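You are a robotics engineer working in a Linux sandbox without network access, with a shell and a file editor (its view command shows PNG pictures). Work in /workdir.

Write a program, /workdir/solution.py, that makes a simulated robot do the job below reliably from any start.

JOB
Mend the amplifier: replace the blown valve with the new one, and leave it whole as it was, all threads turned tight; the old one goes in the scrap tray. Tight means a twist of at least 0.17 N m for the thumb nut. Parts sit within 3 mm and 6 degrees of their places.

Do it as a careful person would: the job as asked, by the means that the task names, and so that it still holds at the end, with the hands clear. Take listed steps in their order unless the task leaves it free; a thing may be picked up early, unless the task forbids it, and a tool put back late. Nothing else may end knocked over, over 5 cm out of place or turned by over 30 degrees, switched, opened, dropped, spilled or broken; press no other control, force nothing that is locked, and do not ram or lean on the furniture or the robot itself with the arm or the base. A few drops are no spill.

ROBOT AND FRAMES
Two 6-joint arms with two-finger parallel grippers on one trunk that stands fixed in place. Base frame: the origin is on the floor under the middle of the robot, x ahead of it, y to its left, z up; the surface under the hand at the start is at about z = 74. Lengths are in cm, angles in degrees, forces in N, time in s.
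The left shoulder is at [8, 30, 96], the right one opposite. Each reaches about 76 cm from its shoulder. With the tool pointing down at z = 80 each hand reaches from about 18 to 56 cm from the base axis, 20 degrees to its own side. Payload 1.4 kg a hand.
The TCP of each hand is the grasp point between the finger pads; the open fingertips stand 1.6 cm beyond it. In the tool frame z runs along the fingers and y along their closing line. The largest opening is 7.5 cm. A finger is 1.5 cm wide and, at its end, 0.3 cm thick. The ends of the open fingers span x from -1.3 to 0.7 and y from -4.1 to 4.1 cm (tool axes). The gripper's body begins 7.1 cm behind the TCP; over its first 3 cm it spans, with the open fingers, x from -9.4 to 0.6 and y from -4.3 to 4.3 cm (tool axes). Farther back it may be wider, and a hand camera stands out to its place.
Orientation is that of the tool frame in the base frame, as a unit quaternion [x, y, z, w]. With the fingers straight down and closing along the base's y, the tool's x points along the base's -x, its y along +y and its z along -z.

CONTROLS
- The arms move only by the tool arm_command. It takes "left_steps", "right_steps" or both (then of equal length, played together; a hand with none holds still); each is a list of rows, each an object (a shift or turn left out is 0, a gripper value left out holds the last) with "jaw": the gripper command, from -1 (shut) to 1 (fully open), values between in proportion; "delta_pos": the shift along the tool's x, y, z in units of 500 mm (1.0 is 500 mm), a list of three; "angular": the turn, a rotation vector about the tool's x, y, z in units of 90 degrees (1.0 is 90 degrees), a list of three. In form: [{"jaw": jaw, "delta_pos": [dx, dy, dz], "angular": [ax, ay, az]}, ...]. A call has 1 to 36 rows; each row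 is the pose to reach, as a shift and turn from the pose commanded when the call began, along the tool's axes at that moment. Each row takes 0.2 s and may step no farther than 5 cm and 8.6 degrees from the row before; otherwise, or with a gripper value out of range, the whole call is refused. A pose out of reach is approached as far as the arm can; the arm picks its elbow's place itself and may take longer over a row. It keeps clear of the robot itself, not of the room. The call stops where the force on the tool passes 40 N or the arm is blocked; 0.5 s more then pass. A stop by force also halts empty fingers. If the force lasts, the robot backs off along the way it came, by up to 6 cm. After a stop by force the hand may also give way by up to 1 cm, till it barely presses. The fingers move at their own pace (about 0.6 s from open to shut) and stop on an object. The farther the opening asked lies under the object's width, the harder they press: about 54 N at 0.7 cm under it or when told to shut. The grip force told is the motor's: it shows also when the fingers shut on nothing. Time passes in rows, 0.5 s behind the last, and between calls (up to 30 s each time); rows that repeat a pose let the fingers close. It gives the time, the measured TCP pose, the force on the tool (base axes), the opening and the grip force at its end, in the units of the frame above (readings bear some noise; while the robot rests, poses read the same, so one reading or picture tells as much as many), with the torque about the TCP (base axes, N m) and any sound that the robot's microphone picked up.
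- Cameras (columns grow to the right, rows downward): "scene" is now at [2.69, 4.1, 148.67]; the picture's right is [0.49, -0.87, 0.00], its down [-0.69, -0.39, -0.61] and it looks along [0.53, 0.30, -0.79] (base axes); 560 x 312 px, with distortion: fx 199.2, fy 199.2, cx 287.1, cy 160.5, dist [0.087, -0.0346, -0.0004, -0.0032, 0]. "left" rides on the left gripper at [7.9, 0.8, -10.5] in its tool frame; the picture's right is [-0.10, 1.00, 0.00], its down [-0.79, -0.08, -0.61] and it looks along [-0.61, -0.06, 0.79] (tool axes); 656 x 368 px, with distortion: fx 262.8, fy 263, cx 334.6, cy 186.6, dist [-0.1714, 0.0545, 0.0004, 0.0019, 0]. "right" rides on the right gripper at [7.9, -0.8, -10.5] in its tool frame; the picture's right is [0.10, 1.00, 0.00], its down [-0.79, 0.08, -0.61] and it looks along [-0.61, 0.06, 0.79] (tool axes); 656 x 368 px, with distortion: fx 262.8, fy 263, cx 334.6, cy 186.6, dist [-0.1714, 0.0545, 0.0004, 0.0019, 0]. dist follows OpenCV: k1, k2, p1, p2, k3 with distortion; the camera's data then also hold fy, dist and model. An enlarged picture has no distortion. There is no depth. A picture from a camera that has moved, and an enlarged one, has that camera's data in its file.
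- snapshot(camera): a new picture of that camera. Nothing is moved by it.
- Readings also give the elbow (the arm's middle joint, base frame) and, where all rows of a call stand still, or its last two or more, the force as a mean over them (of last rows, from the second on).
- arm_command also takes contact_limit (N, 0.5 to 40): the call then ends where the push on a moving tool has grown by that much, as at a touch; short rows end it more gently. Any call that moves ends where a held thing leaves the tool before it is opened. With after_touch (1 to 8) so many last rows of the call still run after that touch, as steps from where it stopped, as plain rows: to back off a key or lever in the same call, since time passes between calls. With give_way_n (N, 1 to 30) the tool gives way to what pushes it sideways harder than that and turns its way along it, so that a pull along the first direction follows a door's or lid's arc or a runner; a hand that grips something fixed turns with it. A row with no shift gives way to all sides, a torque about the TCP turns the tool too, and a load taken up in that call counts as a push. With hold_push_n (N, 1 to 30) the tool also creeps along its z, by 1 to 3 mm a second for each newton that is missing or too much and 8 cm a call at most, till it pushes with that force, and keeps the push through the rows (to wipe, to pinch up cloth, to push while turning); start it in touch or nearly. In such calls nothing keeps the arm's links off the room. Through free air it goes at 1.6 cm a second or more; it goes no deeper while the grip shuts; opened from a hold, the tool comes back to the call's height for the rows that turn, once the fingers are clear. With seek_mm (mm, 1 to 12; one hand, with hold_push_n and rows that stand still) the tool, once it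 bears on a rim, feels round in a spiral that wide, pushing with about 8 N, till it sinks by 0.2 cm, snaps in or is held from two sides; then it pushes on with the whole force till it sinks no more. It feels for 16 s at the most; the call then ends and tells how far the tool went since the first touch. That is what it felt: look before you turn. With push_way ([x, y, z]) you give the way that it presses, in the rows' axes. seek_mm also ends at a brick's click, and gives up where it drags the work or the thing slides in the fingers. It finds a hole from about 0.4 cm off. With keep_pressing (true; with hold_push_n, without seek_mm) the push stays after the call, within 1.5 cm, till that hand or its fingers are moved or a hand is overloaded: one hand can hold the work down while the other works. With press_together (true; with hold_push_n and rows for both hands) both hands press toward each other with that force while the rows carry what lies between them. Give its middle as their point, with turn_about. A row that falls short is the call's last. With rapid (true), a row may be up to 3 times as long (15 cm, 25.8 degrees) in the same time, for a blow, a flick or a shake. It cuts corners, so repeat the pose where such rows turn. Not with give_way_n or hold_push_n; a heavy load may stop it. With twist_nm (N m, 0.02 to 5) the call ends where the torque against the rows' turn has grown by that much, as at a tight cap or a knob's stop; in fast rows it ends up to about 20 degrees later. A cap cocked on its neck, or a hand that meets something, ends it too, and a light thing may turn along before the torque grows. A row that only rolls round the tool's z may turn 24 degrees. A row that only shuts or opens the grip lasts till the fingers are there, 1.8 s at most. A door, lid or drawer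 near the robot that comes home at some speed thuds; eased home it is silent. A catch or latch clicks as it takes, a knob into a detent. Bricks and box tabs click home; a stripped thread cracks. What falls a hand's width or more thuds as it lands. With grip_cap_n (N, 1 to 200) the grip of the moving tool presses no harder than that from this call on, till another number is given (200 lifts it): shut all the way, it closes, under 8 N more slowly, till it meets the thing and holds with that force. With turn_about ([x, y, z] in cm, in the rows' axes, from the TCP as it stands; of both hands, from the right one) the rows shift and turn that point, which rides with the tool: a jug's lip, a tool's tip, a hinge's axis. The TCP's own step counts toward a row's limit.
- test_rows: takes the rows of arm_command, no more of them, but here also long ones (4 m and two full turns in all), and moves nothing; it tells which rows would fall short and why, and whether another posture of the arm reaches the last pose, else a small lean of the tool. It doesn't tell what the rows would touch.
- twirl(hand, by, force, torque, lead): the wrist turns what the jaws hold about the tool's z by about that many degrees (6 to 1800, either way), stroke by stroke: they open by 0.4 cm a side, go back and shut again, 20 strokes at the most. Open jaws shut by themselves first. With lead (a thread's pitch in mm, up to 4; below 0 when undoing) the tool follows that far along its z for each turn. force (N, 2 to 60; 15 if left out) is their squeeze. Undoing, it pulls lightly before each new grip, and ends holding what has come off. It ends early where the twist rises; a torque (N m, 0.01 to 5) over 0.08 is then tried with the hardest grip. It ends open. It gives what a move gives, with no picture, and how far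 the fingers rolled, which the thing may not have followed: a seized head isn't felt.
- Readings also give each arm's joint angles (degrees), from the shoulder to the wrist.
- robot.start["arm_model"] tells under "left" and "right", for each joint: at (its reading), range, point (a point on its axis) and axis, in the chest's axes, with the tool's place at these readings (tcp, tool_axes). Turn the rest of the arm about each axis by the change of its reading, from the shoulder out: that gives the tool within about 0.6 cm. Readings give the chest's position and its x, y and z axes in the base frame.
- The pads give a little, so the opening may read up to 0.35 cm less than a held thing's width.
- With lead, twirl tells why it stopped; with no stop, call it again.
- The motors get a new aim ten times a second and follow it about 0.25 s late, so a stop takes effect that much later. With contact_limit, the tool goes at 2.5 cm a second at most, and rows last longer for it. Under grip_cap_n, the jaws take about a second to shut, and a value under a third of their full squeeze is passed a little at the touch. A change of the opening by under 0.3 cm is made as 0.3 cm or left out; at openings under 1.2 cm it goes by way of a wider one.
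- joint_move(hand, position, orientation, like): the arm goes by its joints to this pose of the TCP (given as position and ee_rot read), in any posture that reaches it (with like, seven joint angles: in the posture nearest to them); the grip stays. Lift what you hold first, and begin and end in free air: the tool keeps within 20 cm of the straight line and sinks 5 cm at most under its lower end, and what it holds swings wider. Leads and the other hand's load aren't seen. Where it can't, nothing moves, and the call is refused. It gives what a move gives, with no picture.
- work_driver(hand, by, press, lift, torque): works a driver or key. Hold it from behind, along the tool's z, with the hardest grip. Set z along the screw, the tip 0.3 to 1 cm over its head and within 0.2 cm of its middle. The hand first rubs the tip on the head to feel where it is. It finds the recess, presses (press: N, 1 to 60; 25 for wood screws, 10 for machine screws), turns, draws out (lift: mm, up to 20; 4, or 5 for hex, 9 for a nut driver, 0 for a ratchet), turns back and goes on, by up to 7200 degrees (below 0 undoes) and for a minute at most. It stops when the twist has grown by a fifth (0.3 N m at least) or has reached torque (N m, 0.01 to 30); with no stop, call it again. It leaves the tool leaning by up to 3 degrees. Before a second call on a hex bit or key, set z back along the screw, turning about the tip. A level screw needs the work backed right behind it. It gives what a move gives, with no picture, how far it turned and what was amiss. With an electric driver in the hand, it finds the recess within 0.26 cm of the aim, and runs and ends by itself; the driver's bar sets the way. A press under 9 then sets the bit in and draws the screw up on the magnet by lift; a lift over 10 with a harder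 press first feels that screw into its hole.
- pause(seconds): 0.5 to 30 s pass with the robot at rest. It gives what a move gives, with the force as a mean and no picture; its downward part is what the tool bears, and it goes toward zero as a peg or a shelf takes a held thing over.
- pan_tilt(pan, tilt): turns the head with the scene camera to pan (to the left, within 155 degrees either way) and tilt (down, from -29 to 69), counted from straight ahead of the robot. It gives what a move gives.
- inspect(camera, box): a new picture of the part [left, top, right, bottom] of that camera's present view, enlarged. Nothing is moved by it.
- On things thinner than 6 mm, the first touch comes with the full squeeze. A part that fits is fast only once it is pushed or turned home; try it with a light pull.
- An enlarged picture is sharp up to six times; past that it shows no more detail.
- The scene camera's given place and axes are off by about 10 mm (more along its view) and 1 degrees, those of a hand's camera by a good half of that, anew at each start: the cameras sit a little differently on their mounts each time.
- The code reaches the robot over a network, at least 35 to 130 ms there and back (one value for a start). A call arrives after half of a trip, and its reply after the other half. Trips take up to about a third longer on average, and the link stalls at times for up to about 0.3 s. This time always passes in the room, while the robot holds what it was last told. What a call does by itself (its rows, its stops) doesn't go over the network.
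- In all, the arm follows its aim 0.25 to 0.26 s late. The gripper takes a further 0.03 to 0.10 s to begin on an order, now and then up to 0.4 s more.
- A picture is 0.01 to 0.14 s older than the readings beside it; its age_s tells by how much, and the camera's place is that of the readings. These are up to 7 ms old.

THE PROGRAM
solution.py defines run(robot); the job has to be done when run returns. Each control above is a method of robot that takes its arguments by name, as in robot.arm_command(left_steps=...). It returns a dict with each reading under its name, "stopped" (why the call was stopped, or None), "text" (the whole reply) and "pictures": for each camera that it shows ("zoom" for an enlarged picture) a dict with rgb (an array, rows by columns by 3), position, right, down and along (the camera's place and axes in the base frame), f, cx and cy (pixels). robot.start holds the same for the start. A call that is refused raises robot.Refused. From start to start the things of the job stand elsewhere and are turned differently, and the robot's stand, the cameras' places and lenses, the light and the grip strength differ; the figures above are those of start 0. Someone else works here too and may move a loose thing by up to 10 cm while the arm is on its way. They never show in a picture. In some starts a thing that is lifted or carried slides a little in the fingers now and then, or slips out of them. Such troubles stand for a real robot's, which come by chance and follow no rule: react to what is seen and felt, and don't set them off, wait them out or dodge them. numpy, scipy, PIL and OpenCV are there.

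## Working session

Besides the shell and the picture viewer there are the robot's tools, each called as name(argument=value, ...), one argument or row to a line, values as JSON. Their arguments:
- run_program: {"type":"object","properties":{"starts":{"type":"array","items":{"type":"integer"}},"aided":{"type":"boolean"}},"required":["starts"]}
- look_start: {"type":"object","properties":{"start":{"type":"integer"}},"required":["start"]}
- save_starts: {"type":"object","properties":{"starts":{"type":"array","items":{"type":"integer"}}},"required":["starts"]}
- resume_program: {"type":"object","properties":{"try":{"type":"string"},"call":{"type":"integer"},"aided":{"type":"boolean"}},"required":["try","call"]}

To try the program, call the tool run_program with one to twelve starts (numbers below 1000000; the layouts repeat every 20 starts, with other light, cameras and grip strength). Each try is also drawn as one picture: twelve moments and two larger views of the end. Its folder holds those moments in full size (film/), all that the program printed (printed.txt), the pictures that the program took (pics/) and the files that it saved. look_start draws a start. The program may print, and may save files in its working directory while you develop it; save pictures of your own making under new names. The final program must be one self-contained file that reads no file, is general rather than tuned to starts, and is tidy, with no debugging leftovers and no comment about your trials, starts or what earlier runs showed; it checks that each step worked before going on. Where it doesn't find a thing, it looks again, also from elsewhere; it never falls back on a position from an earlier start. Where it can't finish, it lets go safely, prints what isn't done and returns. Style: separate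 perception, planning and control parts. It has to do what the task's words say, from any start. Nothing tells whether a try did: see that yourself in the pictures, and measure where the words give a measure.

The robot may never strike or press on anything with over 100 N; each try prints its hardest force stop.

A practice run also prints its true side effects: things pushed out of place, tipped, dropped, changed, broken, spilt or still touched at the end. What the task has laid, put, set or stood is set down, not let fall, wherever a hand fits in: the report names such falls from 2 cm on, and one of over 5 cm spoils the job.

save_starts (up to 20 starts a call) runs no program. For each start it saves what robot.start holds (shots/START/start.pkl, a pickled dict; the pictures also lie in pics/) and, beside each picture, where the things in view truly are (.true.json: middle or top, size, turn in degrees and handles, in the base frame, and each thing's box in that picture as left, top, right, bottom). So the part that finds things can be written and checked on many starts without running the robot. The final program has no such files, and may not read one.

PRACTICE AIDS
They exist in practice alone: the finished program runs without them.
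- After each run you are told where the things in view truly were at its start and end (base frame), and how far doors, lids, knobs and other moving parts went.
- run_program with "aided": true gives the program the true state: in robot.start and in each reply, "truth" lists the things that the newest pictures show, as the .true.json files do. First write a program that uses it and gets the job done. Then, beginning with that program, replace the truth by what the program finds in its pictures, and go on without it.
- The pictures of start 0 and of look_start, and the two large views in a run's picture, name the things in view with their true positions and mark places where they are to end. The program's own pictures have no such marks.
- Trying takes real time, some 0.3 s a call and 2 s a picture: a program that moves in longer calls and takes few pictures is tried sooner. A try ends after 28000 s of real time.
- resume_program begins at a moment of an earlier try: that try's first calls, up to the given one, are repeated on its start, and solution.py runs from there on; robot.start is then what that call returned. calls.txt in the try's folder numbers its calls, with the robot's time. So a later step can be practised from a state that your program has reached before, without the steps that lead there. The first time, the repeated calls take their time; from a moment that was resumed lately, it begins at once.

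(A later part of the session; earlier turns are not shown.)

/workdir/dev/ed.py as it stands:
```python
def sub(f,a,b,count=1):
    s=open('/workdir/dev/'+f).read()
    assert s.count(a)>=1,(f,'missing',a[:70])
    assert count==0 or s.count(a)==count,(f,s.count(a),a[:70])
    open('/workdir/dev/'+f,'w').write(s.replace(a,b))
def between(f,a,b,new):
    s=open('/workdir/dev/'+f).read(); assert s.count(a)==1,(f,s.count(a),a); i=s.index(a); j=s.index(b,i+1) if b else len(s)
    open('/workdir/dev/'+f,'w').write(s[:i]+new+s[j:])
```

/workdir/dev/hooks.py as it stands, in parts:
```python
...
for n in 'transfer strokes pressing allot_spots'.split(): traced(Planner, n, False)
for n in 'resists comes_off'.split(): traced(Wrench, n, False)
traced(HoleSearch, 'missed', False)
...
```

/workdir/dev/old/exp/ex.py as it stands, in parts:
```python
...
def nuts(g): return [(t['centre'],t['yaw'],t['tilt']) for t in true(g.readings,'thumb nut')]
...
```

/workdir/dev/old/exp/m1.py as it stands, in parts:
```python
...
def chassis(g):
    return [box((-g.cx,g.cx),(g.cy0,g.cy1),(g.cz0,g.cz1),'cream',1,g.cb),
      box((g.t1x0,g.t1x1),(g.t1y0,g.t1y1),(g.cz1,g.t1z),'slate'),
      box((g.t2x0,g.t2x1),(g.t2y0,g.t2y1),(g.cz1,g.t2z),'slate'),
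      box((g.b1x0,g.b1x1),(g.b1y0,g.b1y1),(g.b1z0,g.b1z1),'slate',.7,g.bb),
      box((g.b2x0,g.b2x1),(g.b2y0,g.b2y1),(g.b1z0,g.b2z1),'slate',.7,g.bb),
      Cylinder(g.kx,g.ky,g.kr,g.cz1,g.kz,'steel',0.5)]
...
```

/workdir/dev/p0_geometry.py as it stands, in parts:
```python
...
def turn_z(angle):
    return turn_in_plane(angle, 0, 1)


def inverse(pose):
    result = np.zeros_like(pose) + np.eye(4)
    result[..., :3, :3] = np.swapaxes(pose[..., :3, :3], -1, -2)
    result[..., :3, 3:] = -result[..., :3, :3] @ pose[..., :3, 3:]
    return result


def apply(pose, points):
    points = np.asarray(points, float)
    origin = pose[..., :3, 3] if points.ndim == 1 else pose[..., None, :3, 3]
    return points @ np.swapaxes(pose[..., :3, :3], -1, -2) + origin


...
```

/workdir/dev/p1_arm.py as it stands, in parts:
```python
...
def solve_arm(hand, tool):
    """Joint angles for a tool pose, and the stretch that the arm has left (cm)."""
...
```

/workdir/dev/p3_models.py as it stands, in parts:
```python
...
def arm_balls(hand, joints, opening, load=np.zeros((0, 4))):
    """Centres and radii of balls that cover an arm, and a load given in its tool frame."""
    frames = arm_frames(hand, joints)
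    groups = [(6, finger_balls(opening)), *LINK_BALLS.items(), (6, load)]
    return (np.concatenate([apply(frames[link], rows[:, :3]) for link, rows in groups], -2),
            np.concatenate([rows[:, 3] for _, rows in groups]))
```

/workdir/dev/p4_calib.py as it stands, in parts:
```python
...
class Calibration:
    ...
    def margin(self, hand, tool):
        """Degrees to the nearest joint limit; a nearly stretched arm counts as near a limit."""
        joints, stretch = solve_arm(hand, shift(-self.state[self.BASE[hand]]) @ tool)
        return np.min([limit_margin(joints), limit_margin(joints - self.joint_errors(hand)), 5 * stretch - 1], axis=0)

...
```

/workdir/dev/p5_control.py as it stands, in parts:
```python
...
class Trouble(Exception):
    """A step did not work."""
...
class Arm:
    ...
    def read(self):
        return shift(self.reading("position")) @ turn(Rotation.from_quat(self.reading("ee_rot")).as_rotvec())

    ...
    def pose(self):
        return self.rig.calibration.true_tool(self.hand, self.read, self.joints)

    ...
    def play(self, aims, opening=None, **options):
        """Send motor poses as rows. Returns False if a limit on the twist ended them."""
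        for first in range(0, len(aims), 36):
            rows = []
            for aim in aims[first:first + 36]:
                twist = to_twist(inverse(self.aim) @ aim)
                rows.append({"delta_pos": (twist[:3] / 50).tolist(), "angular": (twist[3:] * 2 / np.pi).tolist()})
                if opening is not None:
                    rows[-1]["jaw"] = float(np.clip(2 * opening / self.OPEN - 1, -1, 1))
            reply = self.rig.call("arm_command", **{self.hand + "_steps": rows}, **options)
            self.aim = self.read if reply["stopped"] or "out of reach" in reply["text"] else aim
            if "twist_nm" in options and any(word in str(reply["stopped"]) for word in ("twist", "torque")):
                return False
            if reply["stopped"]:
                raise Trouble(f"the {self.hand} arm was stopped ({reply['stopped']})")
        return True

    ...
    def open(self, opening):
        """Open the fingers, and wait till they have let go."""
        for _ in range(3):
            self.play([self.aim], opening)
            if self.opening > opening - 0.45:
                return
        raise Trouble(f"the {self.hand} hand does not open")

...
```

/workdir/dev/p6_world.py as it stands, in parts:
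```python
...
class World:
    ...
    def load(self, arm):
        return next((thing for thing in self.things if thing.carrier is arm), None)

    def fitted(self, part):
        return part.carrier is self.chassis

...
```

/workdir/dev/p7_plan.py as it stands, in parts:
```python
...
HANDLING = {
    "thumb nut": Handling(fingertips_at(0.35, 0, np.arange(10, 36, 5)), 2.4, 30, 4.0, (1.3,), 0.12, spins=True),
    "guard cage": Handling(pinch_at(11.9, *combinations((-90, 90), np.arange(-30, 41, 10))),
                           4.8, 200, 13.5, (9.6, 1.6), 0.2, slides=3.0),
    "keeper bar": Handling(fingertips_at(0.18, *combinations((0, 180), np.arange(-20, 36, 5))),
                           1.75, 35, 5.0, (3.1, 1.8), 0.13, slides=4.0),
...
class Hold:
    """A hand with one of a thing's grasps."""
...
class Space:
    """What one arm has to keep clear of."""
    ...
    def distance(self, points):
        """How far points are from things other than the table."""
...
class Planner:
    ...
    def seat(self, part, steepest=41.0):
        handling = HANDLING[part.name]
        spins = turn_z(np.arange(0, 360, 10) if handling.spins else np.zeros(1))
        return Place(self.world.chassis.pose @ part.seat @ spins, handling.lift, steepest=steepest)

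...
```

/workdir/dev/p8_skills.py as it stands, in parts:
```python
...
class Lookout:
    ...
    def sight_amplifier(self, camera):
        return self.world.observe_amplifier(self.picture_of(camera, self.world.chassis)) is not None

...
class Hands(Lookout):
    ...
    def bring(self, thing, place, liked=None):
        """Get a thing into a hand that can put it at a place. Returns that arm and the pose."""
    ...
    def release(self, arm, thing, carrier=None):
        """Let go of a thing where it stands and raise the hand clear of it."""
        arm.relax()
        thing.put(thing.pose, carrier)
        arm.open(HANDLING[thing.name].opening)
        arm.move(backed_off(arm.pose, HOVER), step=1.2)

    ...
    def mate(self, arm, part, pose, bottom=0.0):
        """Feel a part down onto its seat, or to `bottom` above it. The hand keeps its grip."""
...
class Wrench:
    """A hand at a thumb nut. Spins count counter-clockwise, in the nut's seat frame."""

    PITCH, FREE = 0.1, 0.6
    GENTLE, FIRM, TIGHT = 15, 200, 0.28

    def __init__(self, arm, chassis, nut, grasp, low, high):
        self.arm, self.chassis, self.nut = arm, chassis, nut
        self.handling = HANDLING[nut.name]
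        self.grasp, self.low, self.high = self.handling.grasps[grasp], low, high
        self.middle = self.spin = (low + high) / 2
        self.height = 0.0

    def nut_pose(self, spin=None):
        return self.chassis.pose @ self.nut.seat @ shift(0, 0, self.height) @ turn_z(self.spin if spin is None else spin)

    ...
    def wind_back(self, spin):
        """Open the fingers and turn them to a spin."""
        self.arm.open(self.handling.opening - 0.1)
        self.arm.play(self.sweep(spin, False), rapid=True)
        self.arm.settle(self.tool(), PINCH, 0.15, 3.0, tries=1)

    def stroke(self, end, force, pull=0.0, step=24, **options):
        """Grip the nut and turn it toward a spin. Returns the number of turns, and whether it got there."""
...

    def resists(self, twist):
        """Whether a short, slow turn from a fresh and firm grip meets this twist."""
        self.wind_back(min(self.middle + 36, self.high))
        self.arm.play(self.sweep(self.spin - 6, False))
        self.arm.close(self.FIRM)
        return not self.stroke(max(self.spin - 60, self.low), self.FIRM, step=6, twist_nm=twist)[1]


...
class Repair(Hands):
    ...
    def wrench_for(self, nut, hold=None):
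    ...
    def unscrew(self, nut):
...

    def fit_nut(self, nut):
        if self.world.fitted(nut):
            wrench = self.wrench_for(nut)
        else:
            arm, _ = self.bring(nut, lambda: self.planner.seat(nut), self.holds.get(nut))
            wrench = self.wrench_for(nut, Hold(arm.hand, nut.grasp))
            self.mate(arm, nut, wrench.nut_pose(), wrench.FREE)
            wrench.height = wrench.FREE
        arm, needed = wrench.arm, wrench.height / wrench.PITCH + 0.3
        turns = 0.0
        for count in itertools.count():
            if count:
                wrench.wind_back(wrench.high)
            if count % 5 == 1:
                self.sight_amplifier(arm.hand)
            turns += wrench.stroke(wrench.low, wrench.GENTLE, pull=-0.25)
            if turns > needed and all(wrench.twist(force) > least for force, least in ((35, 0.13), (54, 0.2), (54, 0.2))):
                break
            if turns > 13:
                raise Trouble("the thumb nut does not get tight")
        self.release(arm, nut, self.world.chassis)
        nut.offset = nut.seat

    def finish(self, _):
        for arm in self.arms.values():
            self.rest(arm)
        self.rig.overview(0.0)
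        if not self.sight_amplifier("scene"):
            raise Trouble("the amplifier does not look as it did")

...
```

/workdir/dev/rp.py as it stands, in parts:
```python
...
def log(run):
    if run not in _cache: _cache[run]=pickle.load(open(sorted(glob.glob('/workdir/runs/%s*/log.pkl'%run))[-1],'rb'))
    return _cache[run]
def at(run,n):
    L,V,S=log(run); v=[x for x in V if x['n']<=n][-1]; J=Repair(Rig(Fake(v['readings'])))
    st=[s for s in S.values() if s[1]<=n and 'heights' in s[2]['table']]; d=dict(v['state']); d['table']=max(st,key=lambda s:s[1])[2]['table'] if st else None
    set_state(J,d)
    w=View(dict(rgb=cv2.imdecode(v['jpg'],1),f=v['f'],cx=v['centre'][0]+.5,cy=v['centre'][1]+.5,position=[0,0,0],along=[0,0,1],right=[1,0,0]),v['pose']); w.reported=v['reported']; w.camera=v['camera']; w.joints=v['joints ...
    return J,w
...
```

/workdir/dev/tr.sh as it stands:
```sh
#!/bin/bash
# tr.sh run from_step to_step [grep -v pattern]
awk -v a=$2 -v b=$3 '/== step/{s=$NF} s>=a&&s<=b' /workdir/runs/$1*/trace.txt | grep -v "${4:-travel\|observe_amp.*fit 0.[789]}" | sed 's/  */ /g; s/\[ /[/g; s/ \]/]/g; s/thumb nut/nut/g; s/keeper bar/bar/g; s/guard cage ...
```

```bash
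cd /workdir/dev && for s in 2 4 8 10; do echo "--- $s"; W=210 ./tr.sh 024_start$s 1 2 'travel\|observe_amp\|close\|grasp\|strokes\|-> True\|resists(\|stroke (.*200.00) ' | grep -v "^.*stroke ([-0-9.]*,200)" | cut -d' ' -f3- | head -42; done | cut -c1-200 | head -120
```

```text
--- 2
50.6 == step 1
70.5 sweep 345 565
94.1 undone turns 2.1388888888888893
102.7 stroke (345,20) off [-0.02 -0.08 -0.14] w 2.38 tz 0.03 [(90.8, 95.0, 0)] h 0.15
102.7 -> (np.float64(0.6111111111111112), True) spin 345 [-0.06 0.03 0.03] 
112.8 stroke (345,20) off [0.1 -0.1 0.03] w 2.35 tz 0.08 [(90.7, -115.0, 0)] h 0.09
112.8 -> (np.float64(0.6111111111111112), True) spin 345 [-0.13 0.14 0.08] 
122.6 stroke (345,20) off [-0.02 0.03 0.03] w 2.35 tz 0.12 [(90.7, 29.0, 0)] h 0.03
122.6 -> (np.float64(0.6111111111111112), True) spin 345 [-0.16 -0.29 0.12] 
130.3 !! stopped: stopped in row 6 (left hand): the torque grew by the amount asked; the commanded pose is now the measured one
130.3 stroke (345,20) off [-0.07 0.05 0.02] w 2.35 tz -0.02 [(90.7, -26.0, 0)] h 0.05
130.3 -> (np.float64(0.16009762548482342), False) spin 507 [-0.14 -0.06 -0.02] time_s: 130.3 | left_position: [47.99, 25.77, 92.0] | left_ee_rot: [-0.412, 0.905, 0.018, 0.106] | left_contact_force: [-
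136.0 !! stopped: stopped in row 6 (left hand): the torque grew by the amount asked; the commanded pose is now the measured one
136.0 stroke (345,20) off [-0.03 -0.01 -0.01] w 2.40 tz -0.10 [(90.6, -87.0, 0)] h 0.04
136.0 -> (np.float64(0.1681132363000837), False) spin 504 [-0.05 -0.1 -0.1] time_s: 136.0 | left_position: [47.96, 25.83, 92.02] | left_ee_rot: [-0.389, 0.915, 0.015, 0.106] | left_contact_force: [0.5
140.6 !! stopped: stopped in row 5 (left hand): the torque grew by the amount asked; the commanded pose is now the measured one
140.6 stroke (345,20) off [-0.08 -0.03 -0.03] w 2.33 tz -0.10 [(90.6, -109.0, 0)] h 0.05
140.6 -> (np.float64(0.09388686510565568), False) spin 531 [-0.13 0. -0.1] time_s: 140.6 | left_position: [48.12, 25.7, 92.02] | left_ee_rot: [-0.591, 0.801, 0.026, 0.092] | left_contact_force: [-1.2,
147.5 !! stopped: stopped in row 6 (left hand): the torque grew by the amount asked; the commanded pose is now the measured one
147.5 resists True spin 14 [-0.14 0.03 -0.11]
153.5 !! stopped: stopped in row 5 (left hand): the torque grew by the amount asked; the commanded pose is now the measured one
153.5 resists True spin 23 [-0.14 -0.01 -0.13]
159.4 !! stopped: stopped in row 5 (left hand): the torque grew by the amount asked; the commanded pose is now the measured one
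159.4 resists True spin 21 [-0.18 -0.09 -0.14]
166.1 !! stopped: stopped in row 7 (left hand): the torque grew by the amount asked; the commanded pose is now the measured one
166.1 resists True spin 14 [-0.14 -0.04 -0.16]
169.2 release(left, nut, amplifier) -> nut at [47.19 26.4 90.63] err [-0.81 0.1 0.03] tilt 0.0/0 
169.2 == step 2
178.4 sweep 325 545
201.4 undone turns 2.1388888888888893
206.4 !! stopped: stopped in row 4 (left hand): the torque grew by the amount asked; the commanded pose is now the measured one
206.4 stroke (325,30) off [-0.11 -0.05 -0.13] w 2.33 tz -0.01 [(90.8, -89.0, 0)] h 0.21
206.4 -> (np.float64(0.08571560334908952), False) spin 514 [-0.18 -0.14 -0.01] time_s: 206.4 | left_position: [45.37, 11.9, 92.06] | left_ee_rot: [-0.466, 0.88, 0.013, 0.093] | left_contact_force: [-0
215.0 stroke (325,30) off [-0.15 0.03 -0.06] w 2.33 tz 0.08 [(90.8, 49.0, 0)] h 0.14
215.0 -> (np.float64(0.6111111111111112), True) spin 325 [-0.17 -0.19 0.08] 
223.4 stroke (325,30) off [0.02 0.07 0.08] w 2.33 tz 0.09 [(90.7, -170.0, 0)] h 0.08
223.4 -> (np.float64(0.6111111111111112), True) spin 325 [-0.17 0.11 0.09] 
232.6 !! stopped: stopped in row 11 (left hand): the torque grew by the amount asked; the commanded pose is now the measured one
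232.6 stroke (325,30) off [-0.1 0.01 0.03] w 2.33 tz -0.07 [(90.7, 24.0, 0)] h 0.04
232.6 -> (np.float64(0.4652786675944), False) spin 377 [-0.01 0.21 -0.07] time_s: 232.6 | left_position: [45.32, 12.65, 92.04] | left_ee_rot: [0.648, 0.754, -0.05, 0.091] | left_contact_force: [3.9, -
240.6 !! stopped: stopped in row 10 (left hand): the torque grew by the amount asked; the commanded pose is now the measured one
240.6 stroke (325,30) off [-0.01 -0.08 0.05] w 2.35 tz 0.00 [(90.6, -123.0, 0)] h 0.02
--- 4
54.9 == step 1
75.4 sweep 140 255
106.1 undone turns 1.7569444444444442
112.1 stroke (140,20) off [-0. 0.1 -0.09] w 2.39 tz 0.12 [(90.8, -20.0, 0)] h 0.14
112.1 -> (np.float64(0.3194444444444444), True) spin 140 [-0.01 -0.01 0.12] 
120.1 stroke (140,20) off [0.12 0.11 0.24] w 2.32 tz 0.06 [(90.8, -138.0, 0)] h 0.11
120.1 -> (np.float64(0.3194444444444444), True) spin 140 [-0.02 0.04 0.06] 
127.9 stroke (140,20) off [0.26 -0.01 0.31] w 2.36 tz 0.09 [(90.7, 110.0, 0)] h 0.08
127.9 -> (np.float64(0.3194444444444444), True) spin 140 [0.12 0.05 0.09] 
135.0 stroke (140,20) off [-0.03 -0.04 -0.11] w 2.36 tz 0.10 [(90.7, 0.0, 0)] h 0.05
135.0 -> (np.float64(0.3194444444444444), True) spin 140 [0.13 -0.01 0.1] 
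141.6 stroke (140,20) off [0.07 0.03 0.1] w 2.32 tz 0.08 [(90.7, -106.0, 0)] h 0.02
141.6 -> (np.float64(0.3194444444444444), True) spin 140 [-0.06 0.07 0.08] 
148.3 !! stopped: stopped in row 6 (right hand): the torque grew by the amount asked; the commanded pose is now the measured one
148.3 stroke (140,20) off [0.46 -0.21 0.17] w 2.32 tz -0.08 [(90.6, -175.0, 0)] h 0.01
148.3 -> (np.float64(0.2060064457224141), False) spin 181 [0.03 0.06 -0.08] time_s: 148.3 | left_position: [24.55, 55.62, 102.7] | left_ee_rot: [-0.458, 0.863, 0.096, 0.189] | left_contact_force: [0.5
154.5 !! stopped: stopped in row 4 (right hand): the torque grew by the amount asked; the commanded pose is now the measured one
154.5 stroke (140,20) off [0.14 -0.12 0.01] w 2.36 tz -0.04 [(90.6, 175.0, 0)] h 0.03
154.5 -> (np.float64(0.03773653091189612), False) spin 241 [0.09 -0.1 -0.04] time_s: 154.5 | left_position: [24.54, 55.62, 102.71] | left_ee_rot: [-0.458, 0.863, 0.096, 0.189] | left_contact_force: [-
159.5 !! stopped: stopped in row 3 (right hand): the torque grew by the amount asked; the commanded pose is now the measured one
159.5 stroke (140,20) off [0.31 -0.01 0.11] w 2.39 tz -0.05 [(90.6, 178.0, 0)] h 0.03
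159.5 -> (np.float64(0.006546743472127759), False) spin 253 [0.07 0.19 -0.05] time_s: 159.5 | left_position: [24.54, 55.62, 102.71] | left_ee_rot: [-0.458, 0.863, 0.096, 0.189] | left_contact_force: [
166.0 !! stopped: stopped in row 5 (right hand): the torque grew by the amount asked; the commanded pose is now the measured one
166.0 resists True spin 17 [-0.01 0.11 -0.02]
172.1 !! stopped: stopped in row 5 (right hand): the torque grew by the amount asked; the commanded pose is now the measured one
172.1 resists True spin 26 [0.07 -0.05 -0.18]
178.2 !! stopped: stopped in row 4 (right hand): the torque grew by the amount asked; the commanded pose is now the measured one
178.2 resists True spin 29 [-0.08 -0.17 -0.19]
183.5 !! stopped: stopped in row 5 (right hand): the torque grew by the amount asked; the commanded pose is now the measured one
183.5 resists True spin 27 [0.02 -0.17 -0.27]
186.8 release(right, nut, amplifier) -> nut at [53.92 -7.19 90.58] err [0.52 1.01 -0.02] tilt 0.0/0 
186.8 == step 2
196.5 sweep 90 315
221.9 undone turns 2.1875
229.7 stroke (90,30) off [-0.05 0.15 0.15] w 2.32 tz 0.12 [(90.8, 26.0, 0)] h 0.16
229.7 -> (np.float64(0.625), True) spin 90 [0.07 0. 0.12] 
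238.8 stroke (90,30) off [-0.08 -0.03 0.01] w 2.32 tz 0.14 [(90.7, 168.0, 0)] h 0.09
238.8 -> (np.float64(0.625), True) spin 90 [-0.12 -0.16 0.14] 
246.7 stroke (90,30) off [-0.04 -0.03 0.08] w 2.36 tz 0.13 [(90.7, -54.0, 0)] h 0.03
246.7 -> (np.float64(0.625), True) spin 90 [0.1 -0.13 0.13] 
254.1 !! stopped: stopped in row 6 (right hand): the torque grew by the amount asked; the commanded pose is now the measured one
254.1 stroke (90,30) off [-0.03 0.07 0.05] w 2.39 tz -0.02 [(90.7, -115.0, 0)] h 0.05
--- 8
52.7 == step 1
69.2 sweep 335 560
93.4 undone turns 2.1875
101.8 stroke (335,20) off [-0.1 -0.02 -0.1] w 2.34 tz 0.08 [(90.8, 113.0, 0)] h 0.16
101.8 -> (np.float64(0.625), True) spin 335 [0.09 -0.01 0.08] 
109.2 !! stopped: stopped in row 5 (left hand): the torque grew by the amount asked; the commanded pose is now the measured one
109.2 stroke (335,20) off [-0.04 0.07 -0.09] w 2.34 tz -0.02 [(90.8, 63.0, 0)] h 0.14
109.2 -> (np.float64(0.15618299803114202), False) spin 504 [-0.06 -0.07 -0.02] time_s: 109.2 | left_position: [43.39, 33.86, 91.68] | left_ee_rot: [-0.532, 0.844, 0.032, 0.062] | left_contact_force: [
117.8 stroke (335,20) off [0.06 -0.14 -0.07] w 2.43 tz 0.13 [(90.7, -160.0, 0)] h 0.08
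117.8 -> (np.float64(0.625), True) spin 335 [0. 0.02 0.13] 
128.8 stroke (335,20) off [0.01 -0.02 -0.03] w 2.34 tz 0.08 [(90.7, -29.0, 0)] h 0.02
128.8 -> (np.float64(0.625), True) spin 335 [-0.19 0.01 0.08] 
135.2 !! stopped: stopped in row 6 (left hand): the torque grew by the amount asked; the commanded pose is now the measured one
135.2 stroke (335,20) off [0.12 -0.01 0.04] w 2.34 tz -0.09 [(90.6, -82.0, 0)] h 0.05
135.2 -> (np.float64(0.1592068876933919), False) spin 503 [-0.1 -0.03 -0.09] time_s: 135.2 | left_position: [43.38, 33.82, 91.71] | left_ee_rot: [-0.524, 0.849, 0.031, 0.063] | left_contact_force: [0.
139.6 !! stopped: stopped in row 3 (left hand): the torque grew by the amount asked; the commanded pose is now the measured one
139.6 stroke (335,20) off [-0.07 -0.04 0.03] w 2.42 tz -0.11 [(90.6, -84.0, 0)] h 0.06
139.6 -> (np.float64(0.014754070781412073), False) spin 555 [0.09 -0.02 -0.11] time_s: 139.6 | left_position: [43.72, 33.93, 91.71] | left_ee_rot: [0.843, -0.532, -0.07, -0.037] | left_contact_force: 
143.5 !! stopped: stopped in row 3 (left hand): the torque grew by the amount asked; the commanded pose is now the measured one
143.5 stroke (335,20) off [0.12 -0.02 -0.01] w 2.38 tz 0.02 [(90.6, -92.0, 0)] h 0.06
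143.5 -> (np.float64(0.009690046642200892), False) spin 557 [0.14 -0.11 0.02] time_s: 143.5 | left_position: [43.74, 34.03, 91.7] | left_ee_rot: [0.852, -0.519, -0.066, -0.032] | left_contact_force: [
147.2 !! stopped: stopped in row 3 (left hand): the torque grew by the amount asked; the commanded pose is now the measured one
147.2 stroke (335,20) off [0.05 0.02 -0.03] w 2.34 tz -0.11 [(90.6, -98.0, 0)] h 0.06
147.2 -> (np.float64(0.005692118780312525), False) spin 558 [0.02 0.01 -0.11] time_s: 147.2 | left_position: [43.74, 34.0, 91.68] | left_ee_rot: [0.858, -0.508, -0.065, -0.029] | left_contact_force: [
153.8 !! stopped: stopped in row 5 (left hand): the torque grew by the amount asked; the commanded pose is now the measured one
153.8 resists True spin 26 [-0.09 -0.07 -0.11]
158.9 !! stopped: stopped in row 4 (left hand): the torque grew by the amount asked; the commanded pose is now the measured one
158.9 resists True spin 28 [0.04 -0.06 -0.07]
164.9 !! stopped: stopped in row 4 (left hand): the torque grew by the amount asked; the commanded pose is now the measured one
164.9 resists True spin 28 [-0.08 -0.05 -0.18]
171.0 !! stopped: stopped in row 7 (left hand): the torque grew by the amount asked; the commanded pose is now the measured one
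171.0 resists True spin 11 [-0.05 0.15 -0.07]
174.4 release(left, nut, amplifier) -> nut at [43.62 34.63 90.63] err [0.12 0.33 0.03] tilt 0.0/0 
```

```bash
cd /workdir/dev && for s in 2 4 8 10; do echo "--- $s"; W=210 ./tr.sh 024_start$s 2 2 | grep "stroke (.*,30)\|resists [TF]\|stroke (.*200)" | tail -15 | sed 's/off \[[^]]*\]//; s/^[0-9]* [0-9.]* //' | cut -c1-62 | paste - - ; done
```

```text
--- 2
215.0 stroke (325,30)  w 2.33 tz 0.08 [(90.8, 49.0, 0)] h 0.14	223.4 stroke (325,30)  w 2.33 tz 0.09 [(90.7, -170.0, 0)] h 0.
232.6 stroke (325,30)  w 2.33 tz -0.07 [(90.7, 24.0, 0)] h 0.0	240.6 stroke (325,30)  w 2.35 tz 0.00 [(90.6, -123.0, 0)] h 0.
245.1 stroke (325,30)  w 2.38 tz -0.08 [(90.6, -125.0, 0)] h 0	248.6 stroke (325,30)  w 2.33 tz -0.04 [(90.6, -131.0, 0)] h 0
252.1 stroke (325,30)  w 2.33 tz -0.11 [(90.6, -132.0, 0)] h 0	258.5 stroke (405.00,200)  w 2.30 tz -0.06 [(90.6, -135.0, 0)]
258.5 resists True spin 29 [-0.01 -0.05 -0.06]	264.3 stroke (405.00,200)  w 2.30 tz -0.01 [(90.6, -138.0, 0)]
264.3 resists True spin 29 [-0.01 0.09 -0.01]	269.3 stroke (405.00,200)  w 2.30 tz -0.19 [(90.6, -141.0, 0)]
269.3 resists True spin 28 [-0.03 0.07 -0.19]	274.3 stroke (405.00,200)  w 2.30 tz -0.12 [(90.6, -142.0, 0)]
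274.3 resists True spin 27 [0.02 -0.01 -0.12]	
--- 4
229.7 stroke (90,30)  w 2.32 tz 0.12 [(90.8, 26.0, 0)] h 0.16	238.8 stroke (90,30)  w 2.32 tz 0.14 [(90.7, 168.0, 0)] h 0.09
246.7 stroke (90,30)  w 2.36 tz 0.13 [(90.7, -54.0, 0)] h 0.03	254.1 stroke (90,30)  w 2.39 tz -0.02 [(90.7, -115.0, 0)] h 0.
260.0 stroke (90,30)  w 2.32 tz -0.03 [(90.6, -169.0, 0)] h 0.	264.2 stroke (90,30)  w 2.36 tz -0.11 [(90.6, 163.0, 0)] h 0.0
268.3 stroke (90,30)  w 2.32 tz -0.07 [(90.6, 157.0, 0)] h 0.0	276.3 stroke (172.50,200)  w 2.28 tz -0.11 [(90.6, 145.0, 0)] 
276.3 resists True spin 8 [0.16 0.14 -0.11]	282.6 stroke (172.50,200)  w 2.36 tz -0.13 [(90.6, 144.0, 0)] 
282.6 resists True spin 29 [-0.05 -0.07 -0.13]	288.9 stroke (172.50,200)  w 2.36 tz -0.10 [(90.6, 144.0, 0)] 
288.9 resists True spin 29 [-0.22 -0.19 -0.1]	295.1 stroke (172.50,200)  w 2.36 tz -0.08 [(90.6, 143.0, 0)] 
295.1 resists True spin 29 [-0.11 -0.1 -0.08]	
--- 8
222.2 stroke (315,30)  w 2.40 tz 0.14 [(90.7, -100.0, 0)] h 0.	230.6 stroke (315,30)  w 2.40 tz 0.13 [(90.7, 36.0, 0)] h 0.03
237.7 stroke (315,30)  w 2.33 tz -0.12 [(90.6, -106.0, 0)] h 0	242.1 stroke (315,30)  w 2.38 tz -0.11 [(90.6, -106.0, 0)] h 0
245.4 stroke (315,30)  w 2.36 tz -0.10 [(90.6, -106.0, 0)] h 0	249.1 stroke (315,30)  w 2.33 tz -0.15 [(90.6, -88.0, 0)] h 0.
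253.6 stroke (315,30)  w 2.32 tz -0.24 [(90.6, -102.0, 0)] h 0	261.4 stroke (397.50,200)  w 2.29 tz -0.15 [(90.6, -113.0, 0)]
261.4 resists True spin 6 [-0.13 0.19 -0.15]	267.9 stroke (397.50,200)  w 2.38 tz -0.09 [(90.6, -113.0, 0)]
267.9 resists True spin 27 [-0.05 -0.03 -0.09]	273.7 stroke (397.50,200)  w 2.38 tz -0.05 [(90.6, -114.0, 0)]
273.7 resists True spin 28 [-0.18 0. -0.05]	281.9 stroke (397.50,200)  w 2.38 tz -0.04 [(90.6, -160.0, 0)]
281.9 resists True spin -18 [-0.07 0.2 -0.04]	
--- 10
219.7 stroke (40,30)  w 2.40 tz 0.09 [(90.8, 51.0, 0)] h 0.16	228.2 stroke (40,30)  w 2.35 tz 0.06 [(90.7, -176.0, 0)] h 0.0
236.8 stroke (40,30)  w 2.31 tz 0.07 [(90.7, -38.0, 0)] h 0.03	246.6 stroke (40,30)  w 2.31 tz -0.08 [(90.6, -165.0, 0)] h 0.
251.4 stroke (40,30)  w 2.36 tz -0.06 [(90.6, -170.0, 0)] h 0.	256.2 stroke (40,30)  w 2.35 tz -0.10 [(90.6, -176.0, 0)] h 0.
260.0 stroke (40,30)  w 2.35 tz -0.04 [(90.6, -176.0, 0)] h 0.	266.1 stroke (122.50,200)  w 2.31 tz 0.03 [(90.6, 178.0, 0)] h
266.1 resists True spin 27 [-0.08 -0.08 0.03]	272.1 stroke (122.50,200)  w 2.30 tz -0.07 [(90.6, 177.0, 0)] 
272.1 resists True spin 28 [0. -0.02 -0.07]	277.4 stroke (122.50,200)  w 2.30 tz -0.17 [(90.6, 175.0, 0)] 
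277.4 resists True spin 27 [0.01 -0.04 -0.17]	282.7 stroke (122.50,200)  w 2.30 tz -0.20 [(90.6, 174.0, 0)] 
282.7 resists True spin 27 [-0.01 -0.03 -0.2]	
```

```bash
cd /workdir/dev && grep -h "heard" ../runs/024_*/trace.txt | head; W=200 ./tr.sh 024_start8 2 2 | tail -9; python3 - <<'EOF'
import pickle,glob
L,V,S=pickle.load(open(glob.glob('/workdir/runs/024_start8/log.pkl')[0],'rb'))
for i in range(len(L)-8,len(L)):
    n,k,r=L[i]; print(i+1,n,{a:(len(b) if isinstance(b,list) else b) for a,b in k.items()},r['time_s'],r['left_torque'],r['left_width'],r['left_gripper_force'],r['left_joint angles'][-1],r['stopped'],[ (t['yaw']) for t in r.get('truth') or [] if t['name']=='thumb nut'])
print([t for t in L[-4][2]['truth'] if t['name']=='thumb nut'])
EOF
```

```text
 169 273.7 stroke (397.50,200) off [-0.29 -0.08 0.] w 2.38 tz -0.05 [(90.6, -114.0, 0)] h 0.05
 169 273.7 resists(0.30) -> True 
 169 273.7 resists True spin 28 [-0.18 0. -0.05]
 173 277.3 close 200 width 2.36 grip 51.2
 174 281.9 !! stopped: stopped in row 12 (left hand): the torque grew by the amount asked; the commanded pose is now the measured one
 174 281.9 stroke (397.50,200) off [-0.17 0.03 0.01] w 2.38 tz -0.04 [(90.6, -160.0, 0)] h 0.04
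 174 281.9 resists(0.30) -> True 
 174 281.9 resists True spin -18 [-0.07 0.2 -0.04]
 177 285.1 release(left, nut, amplifier) -> nut at [46.34 21.32 90.61] err [0.34 0.32 0.01] tilt 0.0/0 
170 arm_command {'left_steps': 1} 274.7 [-0.07, 0.02, -0.03] 3.69 0.0 27.6 None [-123.0, -114.0]
171 arm_command {'left_steps': 1, 'rapid': True} 275.5 [-0.04, -0.01, -0.1] 3.69 0.2 34.5 None [-123.0, -114.0]
172 arm_command {'left_steps': 1} 276.3 [0.05, 0.08, 0.09] 3.69 0.0 29.3 None [-123.0, -114.0]
173 arm_command {'left_steps': 1, 'grip_cap_n': 200} 277.3 [-0.12, 0.05, 0.08] 2.36 51.2 29.1 None [-123.0, -114.0]
174 arm_command {'left_steps': 12, 'rapid': True, 'grip_cap_n': 200, 'twist_nm': 0.3} 281.9 [-0.07, 0.2, -0.04] 2.38 50.9 -17.0 stopped in row 12 (left hand): the torque grew by the amount asked; the commanded pose is now the measured one [-123.0, -160.0]
175 arm_command {'left_steps': 1} 282.7 [-0.05, 0.2, -0.01] 2.38 51.1 -17.1 None [-123.0, -160.0]
176 arm_command {'left_steps': 1} 283.7 [0.01, 0.03, 0.0] 3.78 0.1 -17.1 None [-123.0, -160.0]
177 arm_command {'left_steps': 4} 285.1 [-0.01, -0.05, -0.01] 3.78 0.0 -17.1 None [-123.0, -160.0]
[{'name': 'thumb nut', 'centre': [43.5, 34.3, 90.6], 'size': [2.5, 2.4, 1.3], 'yaw': -123.0, 'tilt': 0, 'foot_top_z': [90.0, 91.3]}, {'name': 'thumb nut', 'centre': [46.0, 21.0, 90.6], 'size': [2.5, 2.4, 1.3], 'yaw': -160.0, 'tilt': 0, 'foot_top_z': [90.0, 91.3]}]
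```

```bash
cd /workdir/dev && cat > /tmp/e2.py <<'EOF'
exec(open('/workdir/dev/ed.py').read())
sub('p5_control.py','''            if "twist_nm" in options and any(word in str(reply["stopped"]) for word in ("twist", "torque")):
''','''            if "torque grew" in str(reply["stopped"]):
''')
sub('p8_skills.py','''    GENTLE, FIRM, TIGHT = 15, 200, 0.28
''','''    FIRM, TIGHT = 200, 0.3
''')
sub('p8_skills.py','''    def resists(self, twist):
        """Whether a short, slow turn from a fresh and firm grip meets this twist."""''','''    def is_tight(self):
        """Whether a short, slow turn from a fresh and firm grip meets the twist of a tight nut."""''')
sub('p8_skills.py','step=6, twist_nm=twist)[1]','step=6, twist_nm=self.TIGHT)[1]')
between('p8_skills.py','    def fit_nut(self, nut):','    def finish(','''    def screw_down(self, wrench):
        """Turn a nut till it is tight. Returns False if it jams early or never gets there."""
        left = wrench.height / wrench.PITCH - wrench.stroke(wrench.low, 15, pull=-0.25, twist_nm=0.3)[0]
        for count in range(70):
            wrench.wind_back(wrench.high)
            if count % 5 == 0:
                self.sight_amplifier(wrench.arm.hand)
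            turns, free = wrench.stroke(wrench.low, 30, pull=-0.25, twist_nm=0.15)
            left -= turns
            if not free and all(wrench.is_tight() for _ in range(3)):
                return left < 2
            if left < -5:
                break
        return False

    def fit_nut(self, nut):
        if self.world.fitted(nut):
            wrench = self.wrench_for(nut)
        else:
            arm, _ = self.bring(nut, lambda: self.planner.seat(nut), self.holds.get(nut))
            wrench = self.wrench_for(nut, Hold(arm.hand, nut.grasp))
            self.mate(arm, nut, wrench.nut_pose(), wrench.FREE)
            wrench.height = wrench.FREE
        tight = self.screw_down(wrench)
        self.release(wrench.arm, nut, self.world.chassis)
        if not tight:
            self.unscrew(nut)
            raise Trouble("the thumb nut did not run down its thread")
        nut.offset = nut.seat

''')
EOF
python3 /tmp/e2.py; sed -i "s/for n in 'resists comes_off'/for n in 'is_tight comes_off'/" hooks.py; W=170 ./tr.sh 023_start7 1 2 | cut -d' ' -f2- | head -60
```

```text
35 54.0 == step 1
35 54.0 take_off(nut)
35 54.0 unscrew(nut)
35 54.0 strokes(nut, None) -> (l0,325,530) 
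35 54.0 grasp(nut, l0, @[49. 18.6 89.9])
42 71.9 close 30 width 2.34 grip 27.9
42 71.9 -> True nut at [48.99 18.55 90.54] err [0.79 -0.15 -0.06] tilt 0.0/0 
44 71.9 fit_gripped(view44, nut, 0.25, 2.50) -> fit 0.64/161 
44 71.9 bias [-0.01 0.03 0.01 -0.03 -0.18 0.01] nut at [48.99 18.55 90.54] err [0.79 -0.15 -0.06] tilt 0.0/0
45 74.8 stroke (530,200) off [0.06 0.16 0.06] w 2.30 tz -0.09 [(90.7, 18.0, 0)] h 0.03
50 82.8 stroke (530,200) off [0.35 0. 0.1] w 2.34 tz -0.14 [(90.7, -137.0, 0)] h 0.09
53 89.6 stroke (530,30) off [0.03 0.01 0.03] w 2.40 tz -0.12 [(90.8, 68.0, 0)] h 0.14
56 96.5 stroke (530,30) off [-0.02 0.07 -0.03] w 2.34 tz -0.05 [(90.8, -91.0, 0)] h 0.20
60 104.3 stroke (530,30) off [0.02 0.02 -0.07] w 2.37 tz -0.10 [(90.9, 115.0, 0)] h 0.26
63 111.2 stroke (530,30) off [0.02 0.01 -0.08] w 2.40 tz -0.09 [(91.0, -41.0, 0)] h 0.31
67 118.5 stroke (530,30) off [0.26 0.25 -0.01] w 2.30 tz -0.09 [(91.0, 162.0, 0)] h 0.37
70 125.4 stroke (530,30) off [-0.1 0.03 -0.07] w 2.34 tz -0.08 [(91.1, 9.0, 0)] h 0.43
73 132.3 stroke (530,30) off [0.03 0.04 -0.04] w 2.40 tz -0.05 [(91.1, -147.0, 0)] h 0.48
77 140.0 stroke (530,30) off [-0.09 -0.04 -0.06] w 2.30 tz -0.09 [(91.2, 55.0, 0)] h 0.54
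81 147.6 stroke (530,30) off [-0.1 0.15 -0.01] w 2.34 tz -0.09 [(91.2, -99.0, 0)] h 0.60
83 150.5 comes_off() -> False 
88 158.6 stroke (530,30) off [0.25 0.14 0.04] w 2.40 tz -0.08 [(91.7, 107.0, 1)] h 0.60
91 162.9 comes_off() -> True 
91 162.9 transfer(nut, .) -> l0 cost 0.4 
91 162.9 bring(nut, .)
91 162.9 transfer(nut, .) -> l0 cost 0.4 
93 166.8 fit_gripped(view93, nut, 0.25, 2.50) -> fit 0.84/211 
93 166.8 sight_load(left, nut) -> nut at [33.87 24.91 79.45] err [0.87 0.31 -0.15] tilt 0.2/0 
93 166.8 set_down(left, nut, @[34. 25. 74.4])
99 174.9 release(left, nut) -> nut at [34.01 24.9 74.5] err [0.81 0.3 -0.1] tilt 0.1/0 
99 174.9 -> nut at [34.01 24.9 74.5] err [0.81 0.3 -0.1] tilt 0.1/0 
100 174.9 fit_resting(view100, nut, @[34. 24.9 73.9], 0.60, 4) -> fit 0.67/165 
100 174.9 sight(nut, left) -> nut at [34.04 24.86 74.52] err [0.84 0.26 -0.08] tilt 0.1/0 
100 174.9 == step 2
100 174.9 take_off(nut)
100 174.9 unscrew(nut)
100 174.9 strokes(nut, None) -> (l5,345,480) 
100 174.9 grasp(nut, l5, @[50.7 5. 89.9])
107 185.8 close 30 width 2.40 grip 29.2
107 185.8 -> True nut at [50.74 5. 90.53] err [0.74 -0.2 -0.07] tilt 0.0/0 
109 185.8 fit_gripped(view109, nut, 0.25, 2.50) -> fit 0.86/245 
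109 185.8 bias [-0.07 -0.01 0.1 -0.01 -0.25 0.01] nut at [50.76 4.99 90.52] err [0.76 -0.21 -0.08] tilt 0.0/0
110 188.3 stroke (480,200) off [-0.06 0.17 -0.09] w 2.37 tz -0.05 [(90.7, -15.0, 0)] h 0.02
115 195.6 stroke (480,200) off [0.17 -0.15 -0.06] w 2.30 tz -0.07 [(90.7, 112.0, 0)] h 0.06
119 203.1 stroke (480,30) off [0.19 -0.09 0.25] w 2.30 tz -0.05 [(90.7, -109.0, 0)] h 0.09
123 209.9 stroke (480,30) off [0.26 -0.12 0.4] w 2.37 tz -0.14 [(90.8, 28.0, 0)] h 0.13
126 216.5 stroke (480,30) off [-0.02 -0.06 0.01] w 2.40 tz -0.08 [(90.8, 161.0, 0)] h 0.17
130 224.1 stroke (480,30) off [0.19 -0.08 -0.05] w 2.30 tz -0.05 [(90.8, -69.0, 0)] h 0.21
135 231.1 stroke (480,30) off [0.3 0.06 0.36] w 2.34 tz -0.06 [(90.9, 69.0, 0)] h 0.24
139 238.9 stroke (480,30) off [0.31 -0.04 0.33] w 2.40 tz -0.12 [(90.9, -156.0, 0)] h 0.28
143 245.5 stroke (480,30) off [0.31 0.05 0.32] w 2.37 tz -0.08 [(91.0, -23.0, 0)] h 0.32
147 251.9 stroke (480,30) off [0.3 -0.04 0.16] w 2.30 tz -0.11 [(91.0, 110.0, 0)] h 0.36
151 259.0 !! TROUBLE the fingers lost the nut
151 259.0 recover(nut)
151 259.0 back_off()
156 267.9 survey((amplifier))
160 269.0 take_off(nut)
160 269.0 unscrew(nut)
160 269.0 strokes(nut, None) -> (l4,350,475) 
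160 269.0 grasp(nut, l4, @[50.8 5. 90.3])
```

```bash
cd /workdir/dev && cat > /tmp/q.py <<'EOF'
exec(open('/workdir/dev/rp.py').read())
L,V,S=log('023_start7')
for i in range(143,152):
    n,k,r=L[i]
    if n=='arm_command': print(i+1,len(k['left_steps']),r['time_s'],r['left_position'],r['left_contact_force'],r['left_torque'],r['left_width'],r['left_joint angles'],r['stopped'])
J,w=at('023_start7',135); W=J.world; nut=W.nuts[1]
H=HANDLING['thumb nut']; sp=Space(W,'left',[nut])
for spin in (335,345,360,400,440,480,490):
    tool=W.chassis.pose@nut.seat@turn_z(spin)@H.grasps[5]
    q=solve_arm('left',tool)[0]; c,r=arm_balls('left',q,H.opening); d=sp.distance(c)-r; i=np.argsort(d)[:2]
    print(spin,q.round(0),'margin',sp.margin(tool[None],1.0).round(1),[(round(d[j],2),r[j],apply(inverse(tool),c[j]).round(1),apply(inverse(W.chassis.pose),c[j]).round(1)) for j in i])
EOF
OMP_NUM_THREADS=1 python3 /tmp/q.py
```

```text
144 1 246.5 [50.05, 5.37, 92.11] [-3.5, 3.5, -0.1] [-0.07, 0.05, -0.06] 3.68 [35.5, 52.4, 0.0, 43.3, 75.0, 122.8, 69.4] None
145 6 248.4 [50.15, 5.96, 91.42] [-1.8, 0.3, -3.0] [0.06, -0.11, 0.07] 3.68 [21.9, 56.0, 0.0, 38.2, 79.7, 55.8, -72.6] None
146 1 249.2 [50.56, 5.84, 92.0] [3.1, -1.5, 0.2] [0.01, 0.03, 0.03] 3.68 [21.8, 55.1, 0.0, 38.7, 78.5, 55.8, -72.7] None
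147 8 251.9 [50.01, 5.48, 91.96] [-8.4, 7.3, 0.4] [0.16, 0.23, -0.11] 2.3 [35.5, 52.1, 0.0, 44.1, 74.5, 123.0, 69.0] None
148 1 252.9 [50.2, 5.33, 92.0] [3.1, -3.1, 0.2] [0.04, 0.1, -0.07] 3.71 [35.5, 52.0, 0.0, 44.3, 73.9, 123.0, 69.3] None
149 6 254.9 [50.47, 5.88, 92.74] [12.3, -3.1, 3.1] [0.09, 0.0, -0.01] 3.71 [21.9, 54.2, 0.0, 38.7, 78.9, 56.0, -72.8] None
150 1 255.7 [50.97, 5.52, 93.27] [13.5, -4.0, 7.7] [0.04, 0.1, -0.05] 3.68 [21.9, 53.7, 0.0, 38.7, 77.4, 55.7, -72.7] None
151 8 259.0 [49.96, 5.4, 92.73] [-10.2, 9.5, -1.7] [-0.11, -0.01, -0.08] 0.0 [35.8, 51.2, 0.0, 44.2, 74.8, 123.4, 69.3] None
152 3 260.2 [49.96, 5.44, 92.89] [0.5, -0.4, -0.9] [-0.03, -0.07, -0.04] 0.0 [35.7, 50.7, 0.0, 44.9, 74.2, 123.5, 69.3] None
335 [-22.  68.  14.  95. -35.  85.] margin [-10.5] [(np.float64(0.27), np.float64(0.33), array([ 0.5, -2.2,  1.2]), array([ 5.7, -1.9, 16.6])), (np.float64(0.27), np.float64(0.33), array([0.5, 1.8, 1.2]), array([ 7.3,  1.8, 16.6]))]
345 [-22.  53.  43.  74. -34.  73.] margin [4.] [(np.float64(0.34), np.float64(0.33), array([ 0.4, -2. ,  1.2]), array([ 6. , -1.9, 16.7])), (np.float64(0.34), np.float64(0.33), array([0.4, 2. , 1.2]), array([ 7.1,  2. , 16.7]))]
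360 [-23.  43.  61.  56. -30.  55.] margin [17.3] [(np.float64(0.34), np.float64(0.33), array([ 0.4, -2. ,  1.2]), array([ 6.6, -2. , 16.7])), (np.float64(0.34), np.float64(0.33), array([0.4, 2. , 1.2]), array([ 6.6,  2. , 16.7]))]
400 [-27.  32.  82.  32.  -9.  13.] margin [39.3] [(np.float64(0.34), np.float64(0.33), array([ 0.4, -2. ,  1.2]), array([ 7.9, -1.7, 16.7])), (np.float64(0.34), np.float64(0.33), array([0.4, 2. , 1.2]), array([ 5.3,  1.4, 16.7]))]
440 [-33.  34.  78.  37.  17. -25.] margin [35.1] [(np.float64(0.34), np.float64(0.33), array([0.4, 2. , 1.2]), array([ 4.8,  0.1, 16.7])), (np.float64(0.38), np.float64(0.33), array([ 0.4, -2. ,  1.2]), array([ 8.7, -0.6, 16.7]))]
480 [-36.  51.  47.  70.  33. -70.] margin [6.5] [(np.float64(0.34), np.float64(0.33), array([0.4, 2. , 1.2]), array([ 5.2, -1.2, 16.7])), (np.float64(0.36), np.float64(0.33), array([ 0.4, -2. ,  1.2]), array([ 8.7,  0.8, 16.7]))]
490 [-36.  62.  26.  87.  35. -82.] margin [-8.8] [(np.float64(0.34), np.float64(0.33), array([ 0.4, -2. ,  1.2]), array([ 8.5,  1.1, 16.7])), (np.float64(0.34), np.float64(0.33), array([0.4, 2. , 1.2]), array([ 5.4, -1.5, 16.7]))]
```

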